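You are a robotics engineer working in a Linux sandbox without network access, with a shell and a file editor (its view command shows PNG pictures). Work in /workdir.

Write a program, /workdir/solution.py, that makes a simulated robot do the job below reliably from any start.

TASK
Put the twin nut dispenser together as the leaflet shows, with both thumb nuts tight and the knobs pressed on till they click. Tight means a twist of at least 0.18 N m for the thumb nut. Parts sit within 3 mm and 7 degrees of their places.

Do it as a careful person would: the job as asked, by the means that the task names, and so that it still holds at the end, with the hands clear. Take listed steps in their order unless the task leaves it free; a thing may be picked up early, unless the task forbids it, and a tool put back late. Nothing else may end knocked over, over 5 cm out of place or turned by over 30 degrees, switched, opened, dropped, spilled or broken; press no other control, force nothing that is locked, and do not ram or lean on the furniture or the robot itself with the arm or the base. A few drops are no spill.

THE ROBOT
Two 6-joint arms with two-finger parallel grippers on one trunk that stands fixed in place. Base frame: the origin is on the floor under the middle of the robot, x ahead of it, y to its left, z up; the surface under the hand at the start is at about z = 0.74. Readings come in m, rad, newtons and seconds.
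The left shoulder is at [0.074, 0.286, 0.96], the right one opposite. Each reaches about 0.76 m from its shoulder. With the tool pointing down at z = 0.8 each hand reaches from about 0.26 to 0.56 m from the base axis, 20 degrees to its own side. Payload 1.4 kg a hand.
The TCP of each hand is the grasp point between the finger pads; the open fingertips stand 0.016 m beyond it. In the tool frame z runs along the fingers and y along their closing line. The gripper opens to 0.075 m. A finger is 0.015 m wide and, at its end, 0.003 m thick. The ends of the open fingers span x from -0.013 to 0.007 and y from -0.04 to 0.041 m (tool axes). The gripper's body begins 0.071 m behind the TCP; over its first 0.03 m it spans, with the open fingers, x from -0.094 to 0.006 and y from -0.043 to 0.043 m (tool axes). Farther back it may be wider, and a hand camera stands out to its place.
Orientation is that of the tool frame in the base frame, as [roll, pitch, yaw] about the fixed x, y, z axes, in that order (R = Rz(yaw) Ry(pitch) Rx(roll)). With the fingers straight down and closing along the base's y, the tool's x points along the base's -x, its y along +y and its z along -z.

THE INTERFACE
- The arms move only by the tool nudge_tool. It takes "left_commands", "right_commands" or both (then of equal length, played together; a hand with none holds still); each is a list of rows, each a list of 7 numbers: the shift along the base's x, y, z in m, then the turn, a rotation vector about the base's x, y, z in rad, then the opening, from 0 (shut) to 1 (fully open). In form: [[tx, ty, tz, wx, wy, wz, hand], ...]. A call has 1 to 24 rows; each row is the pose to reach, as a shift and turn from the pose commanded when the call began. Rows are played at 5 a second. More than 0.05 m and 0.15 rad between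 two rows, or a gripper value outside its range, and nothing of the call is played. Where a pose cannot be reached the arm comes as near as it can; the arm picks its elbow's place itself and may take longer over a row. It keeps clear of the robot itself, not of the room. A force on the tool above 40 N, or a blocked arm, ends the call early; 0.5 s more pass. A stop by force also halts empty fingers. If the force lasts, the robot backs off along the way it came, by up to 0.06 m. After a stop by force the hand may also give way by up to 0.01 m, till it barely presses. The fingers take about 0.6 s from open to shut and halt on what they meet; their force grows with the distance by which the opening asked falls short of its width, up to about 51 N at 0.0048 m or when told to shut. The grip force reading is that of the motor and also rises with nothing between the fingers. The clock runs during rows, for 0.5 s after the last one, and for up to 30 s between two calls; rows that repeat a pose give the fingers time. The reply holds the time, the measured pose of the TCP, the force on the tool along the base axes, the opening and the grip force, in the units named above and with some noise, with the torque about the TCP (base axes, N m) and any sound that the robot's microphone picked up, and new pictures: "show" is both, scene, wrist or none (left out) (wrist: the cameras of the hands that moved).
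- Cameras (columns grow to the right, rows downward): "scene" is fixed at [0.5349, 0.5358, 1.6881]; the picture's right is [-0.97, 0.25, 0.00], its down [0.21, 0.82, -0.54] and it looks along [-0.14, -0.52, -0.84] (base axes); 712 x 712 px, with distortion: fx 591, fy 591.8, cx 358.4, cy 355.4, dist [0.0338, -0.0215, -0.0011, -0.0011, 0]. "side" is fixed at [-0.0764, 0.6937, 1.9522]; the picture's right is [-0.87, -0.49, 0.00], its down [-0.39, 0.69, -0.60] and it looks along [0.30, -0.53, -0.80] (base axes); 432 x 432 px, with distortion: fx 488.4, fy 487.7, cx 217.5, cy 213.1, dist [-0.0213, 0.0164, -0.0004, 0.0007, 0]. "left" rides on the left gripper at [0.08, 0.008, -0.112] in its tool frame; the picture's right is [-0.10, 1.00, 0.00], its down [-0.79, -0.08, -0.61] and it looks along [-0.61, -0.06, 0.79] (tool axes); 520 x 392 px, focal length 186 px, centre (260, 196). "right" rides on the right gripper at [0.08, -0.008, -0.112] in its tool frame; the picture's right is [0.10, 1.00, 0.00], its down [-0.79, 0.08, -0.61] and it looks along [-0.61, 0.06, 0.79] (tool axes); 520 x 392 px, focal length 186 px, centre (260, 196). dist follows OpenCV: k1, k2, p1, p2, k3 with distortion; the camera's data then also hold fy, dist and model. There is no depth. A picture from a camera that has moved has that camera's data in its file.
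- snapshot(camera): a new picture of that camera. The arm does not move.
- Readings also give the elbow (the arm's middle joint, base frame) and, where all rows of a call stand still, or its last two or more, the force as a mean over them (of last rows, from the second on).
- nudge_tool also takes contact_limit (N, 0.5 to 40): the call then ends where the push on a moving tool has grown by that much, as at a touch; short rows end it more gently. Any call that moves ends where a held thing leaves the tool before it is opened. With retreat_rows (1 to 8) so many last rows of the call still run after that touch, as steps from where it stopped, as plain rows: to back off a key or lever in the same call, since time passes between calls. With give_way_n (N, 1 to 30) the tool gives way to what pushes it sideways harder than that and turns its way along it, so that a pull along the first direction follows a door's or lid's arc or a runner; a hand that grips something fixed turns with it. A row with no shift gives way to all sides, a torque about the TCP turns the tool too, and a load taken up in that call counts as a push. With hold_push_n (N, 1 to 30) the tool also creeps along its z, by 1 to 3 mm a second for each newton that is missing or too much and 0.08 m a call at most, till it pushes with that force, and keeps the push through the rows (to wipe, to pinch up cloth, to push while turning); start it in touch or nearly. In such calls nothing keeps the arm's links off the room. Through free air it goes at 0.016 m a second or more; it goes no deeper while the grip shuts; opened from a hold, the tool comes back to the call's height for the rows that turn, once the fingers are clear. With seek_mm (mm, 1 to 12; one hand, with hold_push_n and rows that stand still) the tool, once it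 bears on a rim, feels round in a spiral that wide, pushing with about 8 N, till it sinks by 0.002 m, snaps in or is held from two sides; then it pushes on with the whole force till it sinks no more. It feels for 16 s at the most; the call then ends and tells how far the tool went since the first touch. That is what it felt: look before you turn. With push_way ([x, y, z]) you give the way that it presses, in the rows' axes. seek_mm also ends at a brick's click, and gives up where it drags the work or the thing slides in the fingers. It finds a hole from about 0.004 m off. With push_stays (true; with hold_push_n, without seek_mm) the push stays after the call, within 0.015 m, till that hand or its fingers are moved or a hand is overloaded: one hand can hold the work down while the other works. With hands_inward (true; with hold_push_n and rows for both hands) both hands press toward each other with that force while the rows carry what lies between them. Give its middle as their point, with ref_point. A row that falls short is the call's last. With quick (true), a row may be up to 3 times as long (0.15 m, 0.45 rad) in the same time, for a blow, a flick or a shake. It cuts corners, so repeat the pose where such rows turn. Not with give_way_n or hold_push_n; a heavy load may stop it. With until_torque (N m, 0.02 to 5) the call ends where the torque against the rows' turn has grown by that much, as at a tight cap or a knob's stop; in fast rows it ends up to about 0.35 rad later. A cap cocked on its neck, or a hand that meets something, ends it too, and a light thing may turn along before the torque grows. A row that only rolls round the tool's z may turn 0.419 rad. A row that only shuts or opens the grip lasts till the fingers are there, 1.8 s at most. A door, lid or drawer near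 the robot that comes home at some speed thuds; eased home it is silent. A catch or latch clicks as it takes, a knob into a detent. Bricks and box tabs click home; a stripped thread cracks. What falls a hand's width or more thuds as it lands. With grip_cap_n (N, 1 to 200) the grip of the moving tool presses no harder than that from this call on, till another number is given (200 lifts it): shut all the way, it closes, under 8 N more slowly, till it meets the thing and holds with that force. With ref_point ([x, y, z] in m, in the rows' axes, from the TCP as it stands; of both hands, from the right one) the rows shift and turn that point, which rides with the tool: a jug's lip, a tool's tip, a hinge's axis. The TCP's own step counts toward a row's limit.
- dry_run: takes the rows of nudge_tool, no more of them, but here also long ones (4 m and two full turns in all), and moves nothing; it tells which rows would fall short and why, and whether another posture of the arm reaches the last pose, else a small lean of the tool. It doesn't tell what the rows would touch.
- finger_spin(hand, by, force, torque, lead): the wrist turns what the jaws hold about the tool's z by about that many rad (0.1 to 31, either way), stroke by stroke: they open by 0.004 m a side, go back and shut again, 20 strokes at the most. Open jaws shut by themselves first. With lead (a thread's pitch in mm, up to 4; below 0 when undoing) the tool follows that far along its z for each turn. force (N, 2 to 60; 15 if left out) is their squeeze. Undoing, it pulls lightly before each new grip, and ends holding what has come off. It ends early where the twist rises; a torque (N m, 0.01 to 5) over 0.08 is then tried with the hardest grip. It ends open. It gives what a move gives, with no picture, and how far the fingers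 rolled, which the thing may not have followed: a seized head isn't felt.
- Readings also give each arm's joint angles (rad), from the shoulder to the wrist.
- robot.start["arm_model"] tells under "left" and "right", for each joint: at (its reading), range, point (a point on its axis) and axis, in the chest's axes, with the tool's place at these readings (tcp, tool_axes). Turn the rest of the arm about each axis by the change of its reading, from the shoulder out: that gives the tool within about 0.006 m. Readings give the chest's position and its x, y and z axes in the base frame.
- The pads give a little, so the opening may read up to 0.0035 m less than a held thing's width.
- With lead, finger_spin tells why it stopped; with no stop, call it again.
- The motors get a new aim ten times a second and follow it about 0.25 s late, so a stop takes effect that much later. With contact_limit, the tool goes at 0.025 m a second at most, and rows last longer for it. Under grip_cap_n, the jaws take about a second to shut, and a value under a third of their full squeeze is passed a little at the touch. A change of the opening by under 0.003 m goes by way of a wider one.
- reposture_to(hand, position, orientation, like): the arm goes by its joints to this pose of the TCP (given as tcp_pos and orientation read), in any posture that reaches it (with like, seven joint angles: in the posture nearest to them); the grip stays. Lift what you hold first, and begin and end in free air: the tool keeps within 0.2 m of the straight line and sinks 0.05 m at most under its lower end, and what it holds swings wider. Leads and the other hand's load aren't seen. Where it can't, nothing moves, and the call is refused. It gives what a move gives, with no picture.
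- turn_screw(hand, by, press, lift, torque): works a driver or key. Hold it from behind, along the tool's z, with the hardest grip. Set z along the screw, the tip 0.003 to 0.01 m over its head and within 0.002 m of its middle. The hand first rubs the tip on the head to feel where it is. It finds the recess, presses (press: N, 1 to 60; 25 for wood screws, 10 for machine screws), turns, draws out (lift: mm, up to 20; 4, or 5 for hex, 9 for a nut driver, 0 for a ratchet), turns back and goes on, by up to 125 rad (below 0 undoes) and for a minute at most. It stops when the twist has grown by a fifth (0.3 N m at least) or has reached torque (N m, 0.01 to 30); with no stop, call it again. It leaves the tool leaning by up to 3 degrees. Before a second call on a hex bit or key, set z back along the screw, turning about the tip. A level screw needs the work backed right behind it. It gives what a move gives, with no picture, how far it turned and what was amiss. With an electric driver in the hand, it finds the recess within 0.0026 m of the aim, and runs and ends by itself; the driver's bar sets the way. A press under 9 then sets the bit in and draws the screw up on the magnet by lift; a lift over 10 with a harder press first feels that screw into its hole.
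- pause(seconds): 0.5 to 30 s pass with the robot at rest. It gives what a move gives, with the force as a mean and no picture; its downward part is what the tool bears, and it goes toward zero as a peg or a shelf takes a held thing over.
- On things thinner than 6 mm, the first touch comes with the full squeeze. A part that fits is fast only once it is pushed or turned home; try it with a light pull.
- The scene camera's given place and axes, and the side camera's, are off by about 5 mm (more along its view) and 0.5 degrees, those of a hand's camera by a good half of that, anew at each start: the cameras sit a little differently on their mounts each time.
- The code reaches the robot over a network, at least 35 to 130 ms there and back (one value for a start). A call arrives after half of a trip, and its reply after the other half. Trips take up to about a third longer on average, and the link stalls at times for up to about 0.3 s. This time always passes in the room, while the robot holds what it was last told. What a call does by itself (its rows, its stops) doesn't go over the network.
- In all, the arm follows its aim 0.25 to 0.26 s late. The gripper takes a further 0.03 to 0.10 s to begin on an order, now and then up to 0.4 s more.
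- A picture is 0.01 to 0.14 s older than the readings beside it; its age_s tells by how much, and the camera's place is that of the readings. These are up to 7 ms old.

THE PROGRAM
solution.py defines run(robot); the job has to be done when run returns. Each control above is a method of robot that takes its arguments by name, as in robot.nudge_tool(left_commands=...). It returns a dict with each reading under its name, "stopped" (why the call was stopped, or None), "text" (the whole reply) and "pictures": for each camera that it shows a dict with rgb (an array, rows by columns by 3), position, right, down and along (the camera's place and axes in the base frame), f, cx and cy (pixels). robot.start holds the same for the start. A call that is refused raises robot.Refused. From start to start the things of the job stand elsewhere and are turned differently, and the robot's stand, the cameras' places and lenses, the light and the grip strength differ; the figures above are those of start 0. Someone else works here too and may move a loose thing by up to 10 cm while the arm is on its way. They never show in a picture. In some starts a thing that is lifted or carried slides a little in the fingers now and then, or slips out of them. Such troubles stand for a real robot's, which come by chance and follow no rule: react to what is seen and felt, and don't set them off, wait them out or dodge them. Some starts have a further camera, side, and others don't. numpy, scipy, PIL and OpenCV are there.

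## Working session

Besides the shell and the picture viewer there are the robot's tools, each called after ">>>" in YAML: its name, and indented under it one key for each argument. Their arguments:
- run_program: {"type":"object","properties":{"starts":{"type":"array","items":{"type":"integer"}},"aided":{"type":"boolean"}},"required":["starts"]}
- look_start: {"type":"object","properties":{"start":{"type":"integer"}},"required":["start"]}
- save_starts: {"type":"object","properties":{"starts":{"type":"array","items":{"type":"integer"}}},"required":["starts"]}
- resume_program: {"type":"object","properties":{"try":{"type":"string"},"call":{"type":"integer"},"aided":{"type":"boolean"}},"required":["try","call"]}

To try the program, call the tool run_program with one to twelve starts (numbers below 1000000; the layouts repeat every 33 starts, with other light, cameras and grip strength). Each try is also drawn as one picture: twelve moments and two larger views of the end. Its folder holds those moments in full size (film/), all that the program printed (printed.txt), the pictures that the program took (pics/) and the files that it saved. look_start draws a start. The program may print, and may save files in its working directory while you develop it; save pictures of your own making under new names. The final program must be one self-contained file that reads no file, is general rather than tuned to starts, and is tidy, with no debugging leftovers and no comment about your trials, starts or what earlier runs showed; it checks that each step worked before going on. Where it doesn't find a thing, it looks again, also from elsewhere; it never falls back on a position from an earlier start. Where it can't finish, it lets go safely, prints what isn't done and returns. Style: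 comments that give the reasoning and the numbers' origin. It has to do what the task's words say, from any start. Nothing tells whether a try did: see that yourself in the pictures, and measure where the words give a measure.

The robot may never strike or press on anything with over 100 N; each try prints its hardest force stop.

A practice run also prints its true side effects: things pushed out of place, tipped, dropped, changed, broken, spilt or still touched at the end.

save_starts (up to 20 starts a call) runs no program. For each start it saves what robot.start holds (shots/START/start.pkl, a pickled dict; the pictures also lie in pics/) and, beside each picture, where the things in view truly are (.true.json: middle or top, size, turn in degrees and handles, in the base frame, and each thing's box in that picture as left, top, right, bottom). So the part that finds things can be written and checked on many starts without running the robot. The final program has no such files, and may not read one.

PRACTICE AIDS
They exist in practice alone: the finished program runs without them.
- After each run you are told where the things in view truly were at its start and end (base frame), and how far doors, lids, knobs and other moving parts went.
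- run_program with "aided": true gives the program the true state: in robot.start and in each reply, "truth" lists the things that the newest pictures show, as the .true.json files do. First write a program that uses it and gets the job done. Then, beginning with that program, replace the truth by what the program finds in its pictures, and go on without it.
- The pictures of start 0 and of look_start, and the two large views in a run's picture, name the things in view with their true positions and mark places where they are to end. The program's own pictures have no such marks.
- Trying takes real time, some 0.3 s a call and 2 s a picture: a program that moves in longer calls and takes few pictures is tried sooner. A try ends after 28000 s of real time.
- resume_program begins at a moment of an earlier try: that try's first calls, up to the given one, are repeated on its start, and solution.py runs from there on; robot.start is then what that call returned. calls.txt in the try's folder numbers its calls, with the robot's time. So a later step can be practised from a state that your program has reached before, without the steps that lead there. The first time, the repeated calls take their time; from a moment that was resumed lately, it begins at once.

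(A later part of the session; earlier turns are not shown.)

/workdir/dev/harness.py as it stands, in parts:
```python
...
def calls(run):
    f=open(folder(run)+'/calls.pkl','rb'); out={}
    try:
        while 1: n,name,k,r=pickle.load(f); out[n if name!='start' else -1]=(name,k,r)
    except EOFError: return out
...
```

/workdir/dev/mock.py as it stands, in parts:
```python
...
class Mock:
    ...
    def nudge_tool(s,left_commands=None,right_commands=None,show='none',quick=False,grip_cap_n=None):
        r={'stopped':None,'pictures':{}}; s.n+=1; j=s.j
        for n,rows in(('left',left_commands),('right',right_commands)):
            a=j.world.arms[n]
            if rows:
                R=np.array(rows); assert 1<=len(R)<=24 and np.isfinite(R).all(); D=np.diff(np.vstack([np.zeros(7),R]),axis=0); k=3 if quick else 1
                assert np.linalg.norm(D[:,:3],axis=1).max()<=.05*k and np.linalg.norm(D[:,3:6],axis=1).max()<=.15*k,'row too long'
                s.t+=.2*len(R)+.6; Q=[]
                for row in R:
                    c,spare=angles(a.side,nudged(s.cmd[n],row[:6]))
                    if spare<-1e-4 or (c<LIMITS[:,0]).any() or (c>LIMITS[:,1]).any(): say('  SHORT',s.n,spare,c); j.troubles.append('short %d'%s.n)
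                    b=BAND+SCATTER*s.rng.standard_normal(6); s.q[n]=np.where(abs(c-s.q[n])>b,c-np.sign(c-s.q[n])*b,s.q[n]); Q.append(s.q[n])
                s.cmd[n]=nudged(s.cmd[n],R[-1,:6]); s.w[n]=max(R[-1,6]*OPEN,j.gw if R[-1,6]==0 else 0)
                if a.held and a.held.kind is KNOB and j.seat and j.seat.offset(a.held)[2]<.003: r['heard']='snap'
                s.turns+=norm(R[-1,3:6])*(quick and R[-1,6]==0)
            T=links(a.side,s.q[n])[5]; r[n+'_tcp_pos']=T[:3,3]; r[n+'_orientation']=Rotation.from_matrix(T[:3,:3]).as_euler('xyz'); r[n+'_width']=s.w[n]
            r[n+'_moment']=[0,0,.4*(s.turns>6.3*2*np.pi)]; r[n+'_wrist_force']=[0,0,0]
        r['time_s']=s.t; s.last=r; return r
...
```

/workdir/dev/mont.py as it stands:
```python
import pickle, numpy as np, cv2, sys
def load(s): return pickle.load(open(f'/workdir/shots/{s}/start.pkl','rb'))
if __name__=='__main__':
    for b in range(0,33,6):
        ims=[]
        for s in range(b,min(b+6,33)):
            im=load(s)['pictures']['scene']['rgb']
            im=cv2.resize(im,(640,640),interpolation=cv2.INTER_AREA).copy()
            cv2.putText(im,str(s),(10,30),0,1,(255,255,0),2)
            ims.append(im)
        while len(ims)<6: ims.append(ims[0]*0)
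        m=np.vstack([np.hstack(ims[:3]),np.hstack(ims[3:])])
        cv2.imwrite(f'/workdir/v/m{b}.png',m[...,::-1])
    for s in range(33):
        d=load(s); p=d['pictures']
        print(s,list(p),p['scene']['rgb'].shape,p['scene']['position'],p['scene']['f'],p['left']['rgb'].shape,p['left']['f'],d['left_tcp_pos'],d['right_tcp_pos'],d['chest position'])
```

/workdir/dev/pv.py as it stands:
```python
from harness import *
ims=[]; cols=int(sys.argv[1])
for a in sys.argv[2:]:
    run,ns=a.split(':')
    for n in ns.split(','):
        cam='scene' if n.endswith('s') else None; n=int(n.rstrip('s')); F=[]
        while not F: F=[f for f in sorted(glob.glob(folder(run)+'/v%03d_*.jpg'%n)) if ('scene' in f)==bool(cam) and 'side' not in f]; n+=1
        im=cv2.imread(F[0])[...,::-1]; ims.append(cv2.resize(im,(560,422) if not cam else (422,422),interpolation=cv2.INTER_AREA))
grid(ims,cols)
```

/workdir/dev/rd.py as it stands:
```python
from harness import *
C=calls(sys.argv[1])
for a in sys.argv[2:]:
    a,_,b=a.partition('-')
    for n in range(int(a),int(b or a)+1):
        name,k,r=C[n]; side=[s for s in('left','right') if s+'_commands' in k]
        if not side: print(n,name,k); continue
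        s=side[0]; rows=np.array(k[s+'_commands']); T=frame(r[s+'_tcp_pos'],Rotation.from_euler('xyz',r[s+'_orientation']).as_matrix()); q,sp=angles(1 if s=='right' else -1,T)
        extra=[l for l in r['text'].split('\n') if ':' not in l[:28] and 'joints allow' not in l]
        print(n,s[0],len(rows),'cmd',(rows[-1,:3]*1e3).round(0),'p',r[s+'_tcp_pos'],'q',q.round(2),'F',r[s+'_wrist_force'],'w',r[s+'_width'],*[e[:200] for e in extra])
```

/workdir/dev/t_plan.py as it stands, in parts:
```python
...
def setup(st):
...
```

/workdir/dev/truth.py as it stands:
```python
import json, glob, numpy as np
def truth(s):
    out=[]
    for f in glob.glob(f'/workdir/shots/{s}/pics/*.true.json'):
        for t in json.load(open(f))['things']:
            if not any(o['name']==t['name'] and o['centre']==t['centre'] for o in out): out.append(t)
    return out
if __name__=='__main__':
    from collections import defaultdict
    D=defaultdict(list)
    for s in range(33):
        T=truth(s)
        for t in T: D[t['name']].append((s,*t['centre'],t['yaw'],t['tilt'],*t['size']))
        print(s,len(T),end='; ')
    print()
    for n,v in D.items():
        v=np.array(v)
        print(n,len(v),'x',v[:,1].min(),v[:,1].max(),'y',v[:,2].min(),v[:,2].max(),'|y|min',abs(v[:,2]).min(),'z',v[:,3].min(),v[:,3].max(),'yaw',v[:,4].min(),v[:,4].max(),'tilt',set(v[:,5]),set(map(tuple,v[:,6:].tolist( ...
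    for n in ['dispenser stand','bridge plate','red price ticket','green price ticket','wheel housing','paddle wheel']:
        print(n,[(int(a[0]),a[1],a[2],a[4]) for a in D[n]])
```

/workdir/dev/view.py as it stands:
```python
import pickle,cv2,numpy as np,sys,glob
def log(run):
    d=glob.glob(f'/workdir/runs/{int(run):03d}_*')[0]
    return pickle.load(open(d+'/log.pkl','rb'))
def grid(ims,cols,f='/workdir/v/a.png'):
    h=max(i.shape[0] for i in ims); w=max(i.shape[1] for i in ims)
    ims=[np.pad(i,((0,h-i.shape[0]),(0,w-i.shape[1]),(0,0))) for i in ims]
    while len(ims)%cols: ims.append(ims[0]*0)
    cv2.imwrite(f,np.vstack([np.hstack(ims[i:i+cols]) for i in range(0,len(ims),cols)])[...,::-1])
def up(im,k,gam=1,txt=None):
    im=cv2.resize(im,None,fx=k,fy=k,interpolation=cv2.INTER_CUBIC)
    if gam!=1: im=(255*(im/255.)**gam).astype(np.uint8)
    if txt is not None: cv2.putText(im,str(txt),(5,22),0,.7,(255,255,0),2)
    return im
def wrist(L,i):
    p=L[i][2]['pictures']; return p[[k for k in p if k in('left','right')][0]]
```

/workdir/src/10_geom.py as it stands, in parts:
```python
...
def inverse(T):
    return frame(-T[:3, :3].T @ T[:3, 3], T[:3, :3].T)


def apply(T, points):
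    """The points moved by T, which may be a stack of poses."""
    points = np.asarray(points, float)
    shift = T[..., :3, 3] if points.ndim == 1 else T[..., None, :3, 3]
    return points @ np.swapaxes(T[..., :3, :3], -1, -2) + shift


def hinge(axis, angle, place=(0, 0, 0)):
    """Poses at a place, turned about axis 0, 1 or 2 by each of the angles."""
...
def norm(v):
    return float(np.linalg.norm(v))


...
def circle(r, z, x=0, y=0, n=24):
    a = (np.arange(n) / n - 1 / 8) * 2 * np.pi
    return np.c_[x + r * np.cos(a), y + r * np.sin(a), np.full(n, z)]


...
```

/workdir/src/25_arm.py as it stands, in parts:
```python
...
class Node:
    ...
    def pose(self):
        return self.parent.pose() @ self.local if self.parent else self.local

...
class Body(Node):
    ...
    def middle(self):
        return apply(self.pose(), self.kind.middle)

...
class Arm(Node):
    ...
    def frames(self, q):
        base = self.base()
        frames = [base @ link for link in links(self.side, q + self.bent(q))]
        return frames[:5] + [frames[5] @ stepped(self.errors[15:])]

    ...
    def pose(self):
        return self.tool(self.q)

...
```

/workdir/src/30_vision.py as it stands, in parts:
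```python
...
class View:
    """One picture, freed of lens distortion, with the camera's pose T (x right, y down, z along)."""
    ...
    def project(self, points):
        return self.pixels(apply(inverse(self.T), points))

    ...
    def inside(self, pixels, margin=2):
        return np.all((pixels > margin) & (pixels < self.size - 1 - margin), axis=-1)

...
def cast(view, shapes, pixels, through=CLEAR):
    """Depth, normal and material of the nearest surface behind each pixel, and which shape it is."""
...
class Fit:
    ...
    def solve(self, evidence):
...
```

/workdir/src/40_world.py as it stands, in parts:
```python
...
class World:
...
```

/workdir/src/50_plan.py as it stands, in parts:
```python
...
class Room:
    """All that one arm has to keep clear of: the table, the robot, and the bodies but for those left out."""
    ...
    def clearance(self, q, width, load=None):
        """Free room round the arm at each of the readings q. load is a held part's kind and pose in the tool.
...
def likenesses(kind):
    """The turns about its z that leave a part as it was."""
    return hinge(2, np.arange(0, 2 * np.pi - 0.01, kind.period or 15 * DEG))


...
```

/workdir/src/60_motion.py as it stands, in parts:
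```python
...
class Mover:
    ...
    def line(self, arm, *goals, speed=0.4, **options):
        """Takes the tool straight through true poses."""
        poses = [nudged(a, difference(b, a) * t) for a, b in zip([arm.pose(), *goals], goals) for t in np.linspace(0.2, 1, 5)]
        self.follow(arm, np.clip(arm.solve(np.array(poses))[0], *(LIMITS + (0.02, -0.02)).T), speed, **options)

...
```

```bash
cd /workdir/dev; cut -c1-260 ../runs/025_start25/log.txt; echo; cut -c1-260 ../runs/025_start17/log.txt | grep -v "^left\|^right\|^time"; python3 pv.py 3 025_25:20,22,23,24,22s,25s
```

```text
survey stan:99 leaf:92 plat:99 lid:99 lid:90 hous:96 hous:93 whee:97 whee:94 hopp:87 hopp:92 rack:88 cup:67 cup:95 knob:100 knob:91 nut:98 nut:99 table [ 0.255  0.845 -0.795  0.61 ]
stand [0.498 0.001 0.740] 81.26028453891487 {'name': 'dispenser stand', 'centre': [0.512, -0.006, 0.795], 'size': [0.27, 0.113, 0.11], 'yaw': 81.0, 'tilt': 0, 'foot_top_z': [0.74, 0.85]}
free cmd-q-sag [6.8 15.2 -23.4 15.2 14.2 13.1] Jz [0.003 -0.177 -0.210 0.027 0.014 -0.004] tau [0.54 1.22 -1.87 0.15 0.14 0.13] F [-2.5, -0.2, -2.7] [0.03, -0.07, -0.02] z 1056.4 w 75.1
time_s: 36.0
left_tcp_pos: [0.2214, 0.4177, 1.0524]
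left_orientation: [3.1, 0.215, -2.513]
left_wrist_force: [-0.2, 0.4, 2.3]
left_moment: [-0.02, 0.02, -0.03]
left_width: 0.0751
left_grasp_force: 0.1
left_joint angles: [-0.599, -0.257, 0.0, 1.742, 1.443, 1.618, 0.03]
left_elbow: [0.0209, 0.273, 1.2151]
right_tcp_pos: [0.235, -0.4223, 1.0589]
right_orientation: [-3.101, 0.138, 2.478]
right_wrist_f
moved [0.3 4.0 -1.5 3.0 4.5 6.3]
after reposture cmd-q-sag [6.5 11.2 -21.9 12.2 9.7 6.9] Jz [0.003 -0.177 -0.209 0.028 0.014 -0.004] tau [0.52 0.89 -1.75 0.12 0.10 0.07] F [-1.4, 1.0, -2.4] [0.02, -0.05, 0.03] z 1056.1 w 75.1
jog cmd-q-sag [49.1 56.0 -70.5 63.3 53.9 49.5] Jz [0.003 -0.178 -0.209 0.029 0.015 -0.004] tau [3.93 4.48 -5.64 0.63 0.54 0.50] F [-2.7, 0.3, -2.2] [-0.02, -0.02, 0.06] z 1055.5 w 75.1
jog cmd-q-sag [43.1 31.2 -41.8 42.5 33.5 31.5] Jz [0.003 -0.179 -0.216 0.021 0.011 -0.003] tau [3.44 2.50 -3.35 0.42 0.34 0.31] F [1.2, 0.4, 1.5] [-0.02, 0.03, -0.01] z 1054.4 w 75.1
free cmd-q-sag [51.9 8.4 -27.6 17.0 42.9 34.5] Jz [0.003 -0.176 -0.248 -0.010 -0.009 0.003] tau [4.15 0.67 -2.21 0.17 0.43 0.34] F [2.1, -1.2, 2.0] [-0.01, 0.06, -0.06] z 1042.9 w 75.1
time_s: 40.8
left_tcp_pos: [0.2215, 0.4176, 1.0523]
left_orientation: [3.1, 0.215, -2.513]
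left_wrist_force: [-0.2, 1.6, 1.6]
left_moment: [-0.01, 0.01, -0.06]
left_width: 0.0751
left_grasp_force: 0.0
left_joint angles: [-0.597, -0.258, 0.0, 1.742, 1.443, 1.618, 0.031]
left_elbow: [0.0209, 0.273, 1.2151]
right_tcp_pos: [0.2307, -0.4356, 1.0726]
right_orientation: [3.063, 0.303, 2.478]
right_wrist_
moved [50.9 43.9 -128.5 79.8 35.3 31.0]
after reposture cmd-q-sag [0.9 -8.2 -3.9 14.6 7.6 3.4] Jz [0.003 -0.181 -0.242 -0.011 -0.005 0.001] tau [0.07 -0.66 -0.31 0.15 0.08 0.03] F [-1.1, 0.6, -2.1] [0.01, -0.06, 0.01] z 1065.7 w 75.1
jog cmd-q-sag [2.4 -7.9 -6.4 -2.9 3.6 2.4] Jz [0.003 -0.177 -0.225 0.006 0.002 -0.000] tau [0.19 -0.63 -0.52 -0.03 0.04 0.02] F [-1.1, -0.1, -2.2] [-0.05, -0.05, 0.07] z 1067.8 w 75.1
jog cmd-q-sag [-9.3 -23.9 23.0 -27.3 -23.0 -19.5] Jz [0.003 -0.176 -0.233 -0.004 -0.001 0.000] tau [-0.75 -1.91 1.84 -0.27 -0.23 -0.20] F [1.3, -1.5, 2.6] [0.02, 0.02, -0.04] z 1068.9 w 75.1
stand grip left 24 0.0245610248472169
    18 look stand 0.96  e-t(abs) [-2.3 5.6 1.5]
    21 steer 2 from 6.3 [0.3 0.1 0.8 -0.6 -0.6 0.2]
open cmd-q-sag [-0.7 16.8 -4.4 3.3 8.0 -13.1] Jz [-0.003 -0.504 -0.287 -0.052 0.015 -0.000] tau [-0.06 1.34 -0.35 0.03 0.08 -0.13] F [-2.1, 1.5, 0.9] [-0.08, 0.01, 0.0] z 773.2 w 68.8
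shut cmd-q-sag [-1.2 15.7 -2.9 3.7 9.5 -13.4] Jz [-0.003 -0.505 -0.287 -0.052 0.015 -0.000] tau [-0.10 1.26 -0.23 0.04 0.10 -0.13] F [-2.5, 0.8, 3.1] [-0.15, 0.1, 0.06] z 773.0 w 51.1
W 4 cmd-q-sag [-1.6 -41.9 -24.7 2.9 8.7 -2.4] Jz [-0.003 -0.506 -0.289 -0.053 0.014 -0.000] tau [-0.12 -3.35 -1.97 0.03 0.09 -0.02] F [1.7, -1.1, -5.5] [-0.12, -0.08, -0.03] z 775.7 w 51.1
    {'name': 'dispenser stand', 'centre': [0.512, -0.006, 0.795], 'size': [0.27, 0.113, 0.11], 'yaw': 81.0, 'tilt': 0, 'foot_top_z': [0.74, 0.85]}
W 8 cmd-q-sag [-1.0 -65.6 -40.4 -22.4 17.5 -1.4] Jz [-0.003 -0.506 -0.289 -0.054 0.014 -0.000] tau [-0.08 -5.24 -3.23 -0.22 0.17 -0.01] F [-0.4, 0.5, -9.7] [-0.13, -0.09, 0.01] z 776.7 w 51.1
    {'name': 'dispenser stand', 'centre': [0.512, -0.006, 0.795], 'size': [0.27, 0.113, 0.11], 'yaw': 81.0, 'tilt': 0, 'foot_top_z': [0.74, 0.85]}
W 12 cmd-q-sag [-1.5 -90.0 -55.0 -47.6 22.8 -2.1] Jz [-0.003 -0.507 -0.290 -0.054 0.015 -0.000] tau [-0.12 -7.20 -4.40 -0.48 0.23 -0.02] F [-0.3, 0.9, -14.2] [-0.3, -0.05, -0.04] z 777.6 w 51.1
    {'name': 'dispenser stand', 'centre': [0.512, -0.006, 0.795], 'size': [0.27, 0.113, 0.11], 'yaw': 81.0, 'tilt': 0, 'foot_top_z': [0.74, 0.85]}
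W 16 cmd-q-sag [-0.7 -114.3 -69.0 -75.7 30.6 -3.1] Jz [-0.003 -0.507 -0.291 -0.055 0.015 -0.000] tau [-0.06 -9.15 -5.52 -0.76 0.31 -0.03] F [-0.5, 0.8, -17.2] [-0.16, -0.03, 0.06] z 778.6 w 51.1
    {'name': 'dispenser stand', 'centre': [0.512, -0.006, 0.795], 'size': [0.27, 0.113, 0.11], 'yaw': 81.0, 'tilt': 0, 'foot_top_z': [0.74, 0.85]}
    26 look stand 0.91  e-t(abs) [-2.0 5.0 5.9]
  STOP 27 stopped in row 4 (left hand): the held thing left the tool; the commanded pose is now the measured one
FAILED stopped in row 4 (left hand): the held thing left the tool; the commanded pose is now the measured one
  end dispenser stand [0.0 -11.6 55.0] yaw 0 tilt 0
  end bridge plate [-40.8 128.1 5.0] yaw -172 tilt 0
  end catch cup [215.5 -14.6 21.0] yaw 172 tilt 0
  end wheel housing [185.7 104.4 31.0] yaw 94 tilt 0
  end paddle wheel [284.2 107.1 18.0] yaw 174 tilt 90
  end hopper [387.8 -11.6 54.0] yaw -72 tilt 0
  end red hopper lid [495.0 202.4 14.0] yaw 146 tilt 0
  end red price ticket [-317.2 -190.5 29.0] yaw -173 tilt 0
  end catch cup [-386.3 -115.4 21.0] yaw -82 tilt 0
  end wheel housing [-204.4 -80.7 31.0] yaw -172 tilt 0
  end paddle wheel [-270.6 -98.1 18.0] yaw -169 tilt 90
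  end hopper [-265.2 100.6 54.0] yaw 97 tilt 0
  end green hopper lid [-375.7 96.2 14.0] yaw -135 tilt 0
  end green price ticket [-231.7 -180.5 29.0] yaw -173 tilt 0
  end thumb nut [281.2 214.7 8.0] yaw -62 tilt 0
  end wheel knob [143.9 207.6 9.0] yaw 146 tilt 0

survey stan:98 leaf:89 plat:96 lid:99 lid:97 hous:89 hous:98 whee:92 whee:93 hopp:86 hopp:82 rack:89 cup:88 cup:98 knob:96 knob:98 nut:99 nut:99 table [ 0.3    0.885 -0.665  0.645]
stand [0.560 0.034 0.740] 74.62924822119768 {'name': 'dispenser stand', 'centre': [0.58, 0.032, 0.795], 'size': [0.27, 0.113, 0.11], 'yaw': 74.0, 'tilt': 0, 'foot_top_z': [0.74, 0.85]}
free cmd-q-sag [8.3 11.3 -18.4 13.1 13.7 11.4] Jz [0.001 -0.181 -0.213 0.026 0.012 -0.004] tau [0.66 0.91 -1.47 0.13 0.14 0.11] F [-2.1, 0.4, -2.5] [-0.01, -0.08, 0.01] z 1056.0 w 75.0
moved [1.4 0.1 -0.7 3.2 2.4 5.4]
after reposture cmd-q-sag [6.9 11.3 -17.8 9.9 11.2 6.0] Jz [0.001 -0.180 -0.213 0.027 0.012 -0.004] tau [0.55 0.90 -1.42 0.10 0.11 0.06] F [-1.8, -0.1, -2.4] [0.02, -0.06, 0.01] z 1056.2 w 75.0
jog cmd-q-sag [51.1 56.7 -64.8 57.7 53.2 53.1] Jz [0.001 -0.181 -0.212 0.028 0.013 -0.004] tau [4.08 4.53 -5.18 0.58 0.53 0.53] F [-2.3, 0.8, -2.8] [0.0, -0.04, 0.04] z 1056.2 w 75.0
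jog cmd-q-sag [40.0 35.4 -37.3 33.5 31.9 33.2] Jz [0.001 -0.180 -0.219 0.020 0.010 -0.003] tau [3.20 2.83 -2.98 0.34 0.32 0.33] F [1.5, -0.6, 2.0] [-0.04, 0.05, 0.01] z 1055.7 w 75.0
free cmd-q-sag [49.0 14.6 -25.2 12.4 36.6 29.8] Jz [0.002 -0.176 -0.251 -0.011 -0.010 0.003] tau [3.92 1.17 -2.01 0.12 0.37 0.30] F [1.8, -1.2, 2.5] [-0.02, 0.04, -0.06] z 1046.1 w 75.0
moved [44.6 39.6 -117.0 69.5 30.9 25.9]
after reposture cmd-q-sag [4.5 1.1 -11.2 19.8 5.7 3.9] Jz [0.002 -0.181 -0.246 -0.013 -0.006 0.002] tau [0.36 0.09 -0.89 0.20 0.06 0.04] F [-1.8, 0.2, -1.8] [0.0, -0.04, 0.05] z 1067.1 w 75.0
jog cmd-q-sag [5.8 -0.9 -12.9 -0.1 6.0 7.4] Jz [0.001 -0.177 -0.228 0.005 0.000 -0.000] tau [0.46 -0.08 -1.04 -0.00 0.06 0.07] F [-3.5, -0.7, -1.9] [-0.01, -0.06, 0.0] z 1068.9 w 75.0
jog cmd-q-sag [-9.7 -19.9 18.9 -22.1 -20.9 -17.1] Jz [0.002 -0.178 -0.237 -0.005 -0.003 0.001] tau [-0.78 -1.60 1.52 -0.22 -0.21 -0.17] F [1.6, -0.5, 1.8] [0.01, 0.07, -0.07] z 1070.1 w 75.0
stand grip left 30 0.008066017650037706
    18 look stand 0.97  e-t(abs) [-8.9 -1.3 1.5]
    22 steer 3 from 3.6 [-0.2 0.3 -1.6 -0.5 0.0 0.2]
open cmd-q-sag [0.8 -0.4 1.0 15.7 -1.7 0.0] Jz [-0.003 -0.540 -0.315 -0.079 0.011 -0.000] tau [0.06 -0.03 0.08 0.16 -0.02 0.00] F [-1.2, 0.3, 0.9] [0.03, -0.08, -0.02] z 775.4 w 68.9
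shut cmd-q-sag [1.2 0.6 -1.1 17.0 -0.4 2.1] Jz [-0.003 -0.540 -0.315 -0.079 0.011 -0.000] tau [0.10 0.05 -0.08 0.17 -0.00 0.02] F [-2.8, 1.6, 0.3] [-0.01, -0.07, 0.04] z 775.4 w 50.1
W 4 cmd-q-sag [-0.2 -42.3 -31.3 -3.5 2.1 0.3] Jz [-0.003 -0.541 -0.317 -0.081 0.012 -0.000] tau [-0.01 -3.38 -2.51 -0.03 0.02 0.00] F [0.1, 0.4, -5.3] [0.05, -0.09, 0.0] z 777.7 w 50.1
    {'name': 'dispenser stand', 'centre': [0.58, 0.032, 0.795], 'size': [0.27, 0.113, 0.11], 'yaw': 74.0, 'tilt': 0, 'foot_top_z': [0.74, 0.85]}
W 8 cmd-q-sag [-0.1 -69.9 -45.0 -42.9 7.8 0.7] Jz [-0.003 -0.542 -0.317 -0.081 0.012 -0.000] tau [-0.01 -5.59 -3.60 -0.43 0.08 0.01] F [-1.1, 0.4, -7.3] [-0.04, -0.06, -0.09] z 778.7 w 50.1
    {'name': 'dispenser stand', 'centre': [0.58, 0.032, 0.795], 'size': [0.27, 0.113, 0.11], 'yaw': 74.0, 'tilt': 0, 'foot_top_z': [0.74, 0.85]}
  STOP 26 stopped in row 2 (left hand): the arm was blocked; the commanded pose is now the measured one
FAILED stopped in row 2 (left hand): the arm was blocked; the commanded pose is now the measured one
  put down [0.526 -0.565 0.740]
  STOP 27 stopped in row 4 (left hand): the held thing left the tool; the commanded pose is now the measured one
  TROUBLE 27 stopped in row 4 (left hand): the held thing left the tool; the commanded pose is now the measured one
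  end dispenser stand [-0.0 -11.6 55.0] yaw 0 tilt 0
  end bridge plate [-39.3 131.1 5.0] yaw -172 tilt 0
  end catch cup [330.2 -46.3 21.0] yaw -156 tilt 0
  end wheel housing [245.8 245.8 31.0] yaw 76 tilt 0
  end paddle wheel [250.2 113.4 18.0] yaw -171 tilt 90
  end hopper [372.2 140.9 54.0] yaw -162 tilt 0
  end red hopper lid [388.3 266.4 14.0] yaw 100 tilt 0
  end red price ticket [-292.5 -144.8 29.0] yaw -158 tilt 0
  end catch cup [-247.2 7.0 21.0] yaw -42 tilt 0
  end wheel housing [-316.4 95.1 31.0] yaw 91 tilt 0
  end paddle wheel [-311.1 -48.4 18.0] yaw -171 tilt 90
  end hopper [-389.0 -232.8 54.0] yaw -48 tilt 0
  end green hopper lid [-486.9 47.4 14.0] yaw 154 tilt 0
  end green price ticket [-213.0 -113.2 29.0] yaw -158 tilt 0
  end thumb nut [192.0 -32.6 8.0] yaw -155 tilt 0
  end wheel knob [526.9 31.2 9.0] yaw -8 tilt 0
```

View /workdir/runs/025_start25/film.png

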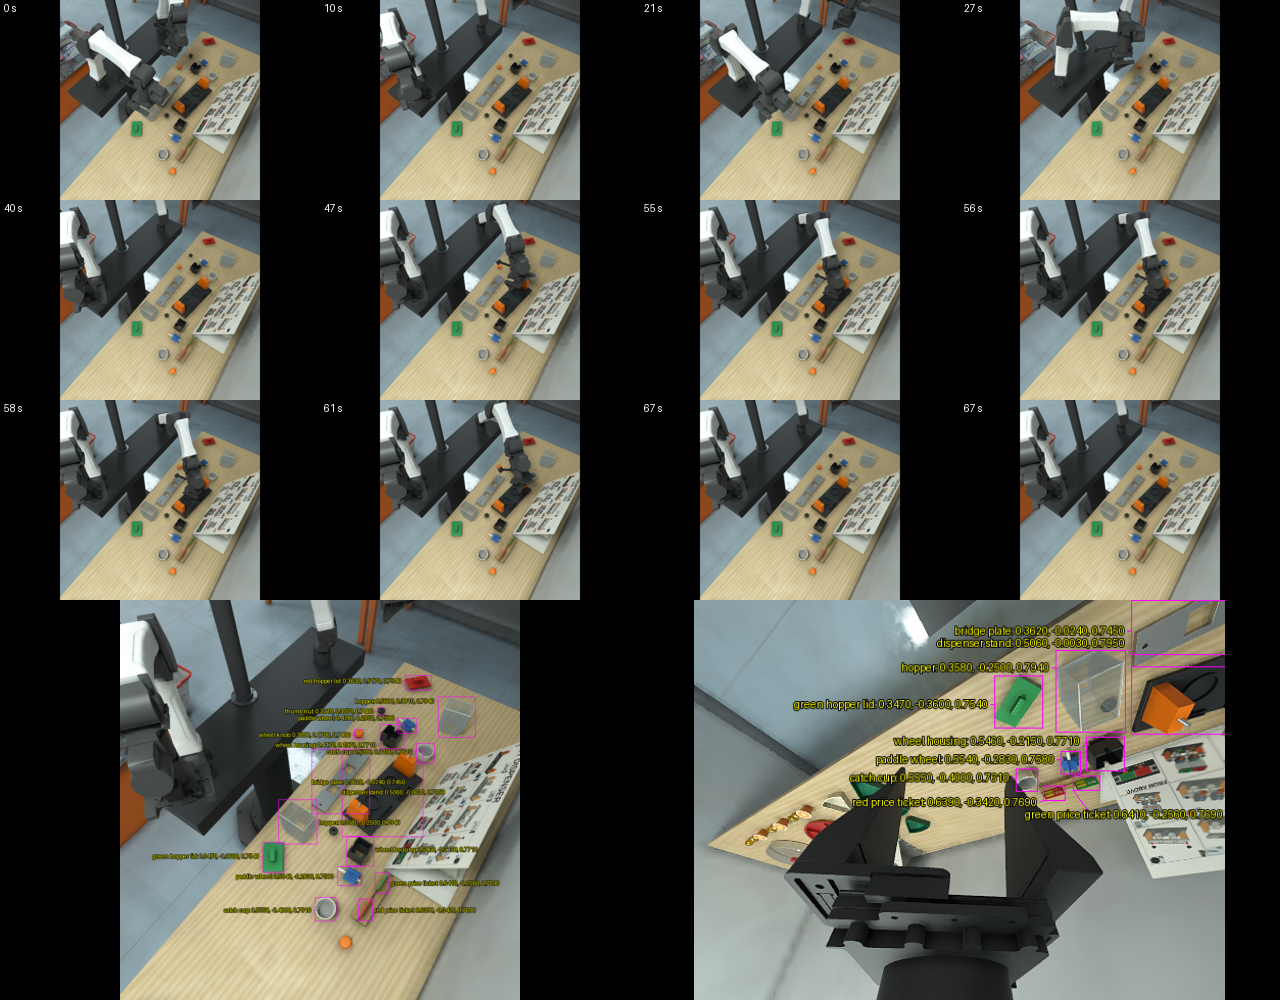

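```bash
cd /workdir/dev; python3 rd.py 025_25 9-17 23-28; python3 - <<'E'
from harness import *
C=calls('025_25')
for n in 10,11,12: print(C[n][0],C[n][1]); print(C[n][2]['text'][400:]); 
print(calls('025_17')[26][2]['text'])
E
```

```text
9 r 16 cmd [ -37. -339.   54.] p [0.2291, -0.4295, 1.058] q [-0.69 -0.23  1.7   1.43  1.52 -0.02] F [0.8, -1.9, 0.7] w 0.0751
10 r 5 cmd [7. 6. 5.] p [0.2353, -0.422, 1.0593] q [-0.59 -0.13  1.61  1.52  1.62  0.07] F [-2.5, -0.2, -2.7] w 0.0751
11 reposture_to {'hand': 'right', 'position': [0.23662187497340392, -0.4233666068542185, 1.0618215133213615], 'orientation': [-3.0902135632203853, 0.13554550906681184, 2.475800243461623]}
12 r 2 cmd [4. 3. 2.] p [0.2364, -0.4221, 1.0582] q [-0.58 -0.12  1.61  1.52  1.63  0.08] F [-2.7, 0.3, -2.2] w 0.0751 right hand out of reach, approached as far as the arm can: row 1 (row 1: joint 4 at its end (1 is at the shoulder); short by 0.006 m and 0.052 rad)
13 r 2 cmd [-4. -3. -2.] p [0.2338, -0.4275, 1.0579] q [-0.62 -0.15  1.63  1.49  1.6   0.05] F [1.2, 0.4, 1.5] w 0.0751
14 r 5 cmd [-10. -10.  -9.] p [0.2233, -0.4375, 1.0499] q [-0.78 -0.28  1.78  1.35  1.44 -0.1 ] F [2.1, -1.2, 2.0] w 0.0751
15 reposture_to {'hand': 'right', 'position': [0.22696512283839412, -0.4338371450039866, 1.073263411273999], 'orientation': [3.0749969761923133, 0.2806120788556643, 2.47056000895481]}
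16 r 2 cmd [3. 3. 2.] p [0.2298, -0.4299, 1.0731] q [-0.68 -0.19  1.6   1.5   1.53 -0.02] F [-1.1, -0.1, -2.2] w 0.0751
17 r 2 cmd [-3. -3. -2.] p [0.226, -0.4339, 1.0751] q [-0.72 -0.22  1.62  1.48  1.5  -0.04] F [1.3, -1.5, 2.6] w 0.0751
23 l 2 cmd [ 14. -12.  39.] p [0.4942, -0.0134, 0.7815] q [0.66 0.96 1.23 0.52 1.82 0.49] F [1.7, -1.1, -5.5] w 0.0511
24 l 2 cmd [12. -7. 21.] p [0.4947, -0.0133, 0.7825] q [0.66 0.96 1.23 0.52 1.82 0.49] F [-0.4, 0.5, -9.7] w 0.0511
25 l 2 cmd [11. -7. 22.] p [0.4954, -0.0134, 0.7835] q [0.66 0.96 1.23 0.51 1.82 0.49] F [-0.3, 0.9, -14.2] w 0.0511
26 l 2 cmd [10. -6. 23.] p [0.4959, -0.013, 0.7845] q [0.66 0.96 1.23 0.52 1.82 0.49] F [-0.5, 0.8, -17.2] w 0.0511
27 l 4 cmd [-3.  4. 50.] p [0.5319, -0.0361, 0.8928] q [0.66 0.84 1.09 0.57 1.84 0.5 ] F [0.2, -0.1, -0.7] w 0.0 stopped in row 4 (left hand): the held thing left the tool; the commanded pose is now the measured one
28 l 1 cmd [0. 0. 0.] p [0.5268, -0.0316, 0.8829] q [0.66 0.84 1.1  0.59 1.84 0.5 ] F [2.2, -1.5, 0.8] w 0.0692
nudge_tool {'right_commands': [[0.0011448016565662467, 0.0007320398836145325, 0.001591830915346426, 0.007587964916777097, 0.045395049039749835, 0.005906792327143884, 1.0], [0.002798656153158663, 0.0023423189943928002, 0.002644648684435369, 0.007804298608430478, 0.07713633973340407, 0.0012207521726860554, 1.0], [0.00452046615891763, 0.003936096245265808, 0.003743384292265395, 0.006246055092409531, 0.1089137040549479, -0.0030591357865887604, 1.0], [0.006315098830924709, 0.005514732519900478, 0.004885556732522112, 0.0029010691403557652, 0.1406218063901762, -0.006918579030112473, 1.0], [0.007241104420188771, 0.0062989030519489675, 0.005472029905306153, 0.000557555560923607, 0.15641545752893335, -0.008686291913861466, 1.0]], 'show': 'none'}
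ce: [-2.5, -0.2, -2.7]
right_moment: [0.03, -0.07, -0.02]
right_width: 0.0751
right_grasp_force: 0.0
right_joint angles: [-0.586, -0.134, 0.0, 1.616, 1.52, 1.618, 0.072]
right_elbow: [0.0469, -0.292, 1.2221]
right joints allow a turn about the tool's z of: [0.873, -0.698]
chest position: [0.0, -0.0001, 0.9603]
chest axes: [[1.0, 0.0, 0.0], [0.0, 1.0, 0.0], [0.0, 0.0, 1.0]]
reposture_to {'hand': 'right', 'position': [0.23662187497340392, -0.4233666068542185, 1.0618215133213615], 'orientation': [-3.0902135632203853, 0.13554550906681184, 2.475800243461623]}
orce: [-1.4, 1.0, -2.4]
right_moment: [0.02, -0.05, 0.03]
right_width: 0.0751
right_grasp_force: 0.0
right_joint angles: [-0.586, -0.131, 0.0, 1.614, 1.522, 1.621, 0.075]
right_elbow: [0.0479, -0.292, 1.222]
chest position: [0.0, -0.0001, 0.9603]
chest axes: [[1.0, 0.0, 0.0], [0.0, 1.0, 0.0], [0.0, 0.0, 1.0]]
nudge_tool {'right_commands': [[0.0038828362577840447, 0.0030909676013678444, 0.00242426677346419, -0.013844488851476055, 0.06215002510540228, -0.004825452803993305, 1.0], [0.0038828362577840447, 0.0030909676013678444, 0.00242426677346419, -0.013844488851476055, 0.06215002510540228, -0.004825452803993305, 1.0]], 'show': 'none'}
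rce: [-2.7, 0.3, -2.2]
right_moment: [-0.02, -0.02, 0.06]
right_width: 0.0751
right_grasp_force: 0.1
right_joint angles: [-0.579, -0.124, 0.0, 1.611, 1.524, 1.627, 0.084]
right_elbow: [0.0489, -0.2929, 1.2219]
right hand out of reach, approached as far as the arm can: row 1 (row 1: joint 4 at its end (1 is at the shoulder); short by 0.006 m and 0.052 rad)
right joints allow a turn about the tool's z of: [1.396, -1.396]
chest position: [0.0, -0.0001, 0.9603]
chest axes: [[1.0, 0.0, 0.0], [0.0, 1.0, 0.0], [0.0, 0.0, 1.0]]
time_s: 55.6
left_tcp_pos: [0.5653, 0.03, 0.7837]
left_orientation: [3.091, 0.577, 2.757]
left_wrist_force: [0.8, -1.5, -2.6]
left_moment: [0.06, -0.03, -0.08]
left_width: 0.049
left_grasp_force: 49.3
left_joint angles: [0.518, 1.019, 0.0, 1.152, 0.401, 1.693, 0.112]
left_elbow: [0.273, 0.1789, 1.0982]
right_tcp_pos: [0.2295, -0.4188, 1.0684]
right_orientation: [3.115, 0.25, 2.555]
right_wrist_force: [-0.5, 0.5, 0.8]
right_moment: [-0.04, -0.02, 0.04]
right_width: 0.075
right_grasp_force: 0.1
right_joint angles: [-0.632, -0.239, 0.0, 1.662, 1.473, 1.532, -0.044]
right_elbow: [0.0261, -0.275, 1.2161]
left joints allow a turn about the tool's z of: [2.094, -1.92]
chest position: [0.0002, -0.0, 0.9601]
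chest axes: [[1.0, 0.0, -0.0001], [0.0, 1.0, 0.0], [0.0001, 0.0, 1.0]]
stops so far: 1
stopped in row 2 (left hand): the arm was blocked; the commanded pose is now the measured one
```

```bash
cd /workdir/dev; cat > t_block.py <<'E'
from t_plan import *
import core
def best(w,b,without,grips=None,poses=None):
    out=[]
    for arm in w.arms.values():
        room=Room(w,arm,[b]+without,other_arm=False)
        P=b.pose()@(likenesses(b.kind) if b.kind.period else hinge(2,np.arange(72)*5*DEG))
        for g in grips or GRIPS[b.kind]:
            q,sp=arm.solve(P@g.T); ok=(sp>0.004)&(np.minimum(q-LIMITS[:,0],LIMITS[:,1]-q).min(1)>.05)
            if ok.any():
                c=room.clearance(q[ok],g.opening); i=c.argmax(); out.append((round(c[i]*1e3,1),arm.name[0],g.tilt,int(g.width*1e3),round(sp[ok][i]*1e3)))
    return max(out) if out else None
for st,kind in (3,NUT),(24,NUT),(5,NUT),(6,KNOB),(10,NUT),(11,GREEN_LID),(12,KNOB),(13,NUT),(15,KNOB),(19,WHEEL),(19,KNOB),(19,RED_LID),(21,GREEN_TICKET),(30,NUT),(32,HOUSING),(32,NUT),(7,KNOB),(17,KNOB):
    w=setup(st).world
    b=min(w.of(kind),key=lambda b:(best(w,b,[]) or (-99,))[0]*0-min(norm((b.middle()-a.foot)[:2]) for a in w.arms.values()))
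    print(st,kind.name,b.middle()[:2],'bare',best(w,b,[]),'alone',best(w,b,[x for x in w.bodies if x is not w.stand]),end=' | ')
    c0=best(w,b,[])
    if c0:
        for x in w.bodies:
            if x is not b and norm(x.middle()-b.middle())<.35:
                c=best(w,b,[x]+(w.kit[-2:] if x is w.rack else []))
                if c[0]>c0[0]+.5: print(x.kind.name,c,end=' ')
    print()
E
python3 t_block.py
```

```text
3 thumb nut [ 0.603 -0.074] bare (np.float64(4.4), 'r', 36, 24, 29) alone (np.float64(4.4), 'r', 36, 24, 29) | 
24 thumb nut [ 0.613 -0.049] bare (np.float64(4.5), 'r', 36, 24, 6) alone (np.float64(4.5), 'r', 48, 24, 12) | 
5 thumb nut [0.608 0.033] bare (np.float64(4.4), 'r', 48, 24, 13) alone (np.float64(4.4), 'r', 48, 24, 13) | 
6 knob [0.653 0.129] bare (np.float64(4.4), 'l', 36, 28, 28) alone (np.float64(4.4), 'l', 36, 28, 28) | 
10 thumb nut [ 0.605 -0.104] bare (np.float64(4.4), 'r', 36, 24, 64) alone (np.float64(4.5), 'r', 42, 24, 39) | 
11 green lid [ 0.705 -0.26 ] bare (np.float64(-13.4), 'r', 48, 13, 9) alone (np.float64(14.4), 'r', 48, 13, 9) | ticket rack (np.float64(14.4), 'r', 48, 13, 9) green ticket (np.float64(-8.8), 'r', 48, 13, 9) 
12 knob [ 0.78  -0.279] bare None alone None | 
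13 thumb nut [ 0.693 -0.168] bare (np.float64(0.4), 'r', 48, 24, 43) alone (np.float64(4.4), 'r', 48, 24, 42) | leaflet (np.float64(4.4), 'r', 48, 24, 44) ticket rack (np.float64(4.4), 'r', 48, 24, 37) red ticket (np.float64(3.9), 'r', 42, 24, 7) 
15 knob [0.649 0.175] bare (np.float64(4.4), 'l', 36, 28, 39) alone (np.float64(4.4), 'l', 36, 28, 39) | 
19 paddle wheel [0.519 0.595] bare (np.float64(-3.6), 'l', 18, 21, 10) alone (np.float64(25.7), 'l', 48, 21, 117) | hopper (np.float64(25.7), 'l', 48, 21, 117) 
19 knob [0.719 0.041] bare None alone None | 
19 red lid [0.69  0.666] bare (np.float64(-30.3), 'l', 66, 13, 9) alone (np.float64(-30.3), 'l', 66, 13, 9) | 
21 green ticket [ 0.714 -0.297] bare (np.float64(-3.6), 'r', 60, 54, 75) alone (np.float64(32.9), 'r', 48, 54, 37) | leaflet (np.float64(14.9), 'r', 48, 54, 37) 
30 thumb nut [ 0.796 -0.412] bare None alone None | 
32 housing [ 0.735 -0.223] bare (np.float64(-1.2), 'r', 48, 58, 10) alone (np.float64(44.9), 'r', 48, 58, 10) | ticket rack (np.float64(30.6), 'r', 48, 58, 10) red ticket (np.float64(11.5), 'r', 48, 58, 10) 
32 thumb nut [ 0.709 -0.301] bare (np.float64(4.5), 'r', 48, 24, 6) alone (np.float64(4.5), 'r', 48, 24, 6) | 
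7 knob [ 0.499 -0.302] bare (np.float64(4.5), 'r', 48, 28, 67) alone (np.float64(4.5), 'r', 48, 28, 67) | 
17 knob [0.674 0.552] bare (np.float64(4.4), 'l', 48, 28, 6) alone (np.float64(4.4), 'l', 48, 28, 6) | 
```

```bash
cd /workdir/dev; cat > t_cam.py <<'E'
from core import *
ims=[]
for st in range(33):
    d=load(st); w=World(d)
    for cam in 'scene','side':
      if cam not in d['pictures']: continue
      v=View(d['pictures'][cam])
      for a in w.arms.values():
        T=a.pose(); c=apply(T,np.array([84,0,-117])*MM); p=v.project(c[None])[0]; z=apply(inverse(v.T),c)[2]; s=v.f/z
        if s>800 and v.inside(p,60):
            k=110*MM*s; 
            if cast(v,[(m,F) for kk,m in HIDING.items() for F in [a.frames(a.q)[kk]]]+[TRUNK_SHAPE],p[None])[0][0]<z-.02: continue
            K=300/(2*k*.7); M=np.array([[K,0,150-K*p[0]],[0,K,150-K*p[1]]]); im=cv2.warpAffine(v.rgb,M,(300,300),flags=cv2.INTER_CUBIC); im=(255*(im/255.)**.6).astype(np.uint8)
            cv2.circle(im,(150,150),int(22*MM*s*K),(255,0,255),1)
            for ax,col in zip(np.eye(3),((255,0,0),(0,255,0),(0,0,255))):
                e=(v.project(apply(T,np.array([84,0,-117])*MM+ax*.04)[None])[0]-p)*K+150; cv2.line(im,(150,150),tuple(e.astype(int).tolist()),col,1)
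            cv2.putText(im,'%d %s'%(st,a.name),(5,20),0,.6,(255,255,0),1); ims.append(im)
print(len(ims)); grid(ims[:15],5)
E
python3 t_cam.py
```

```text
10
```

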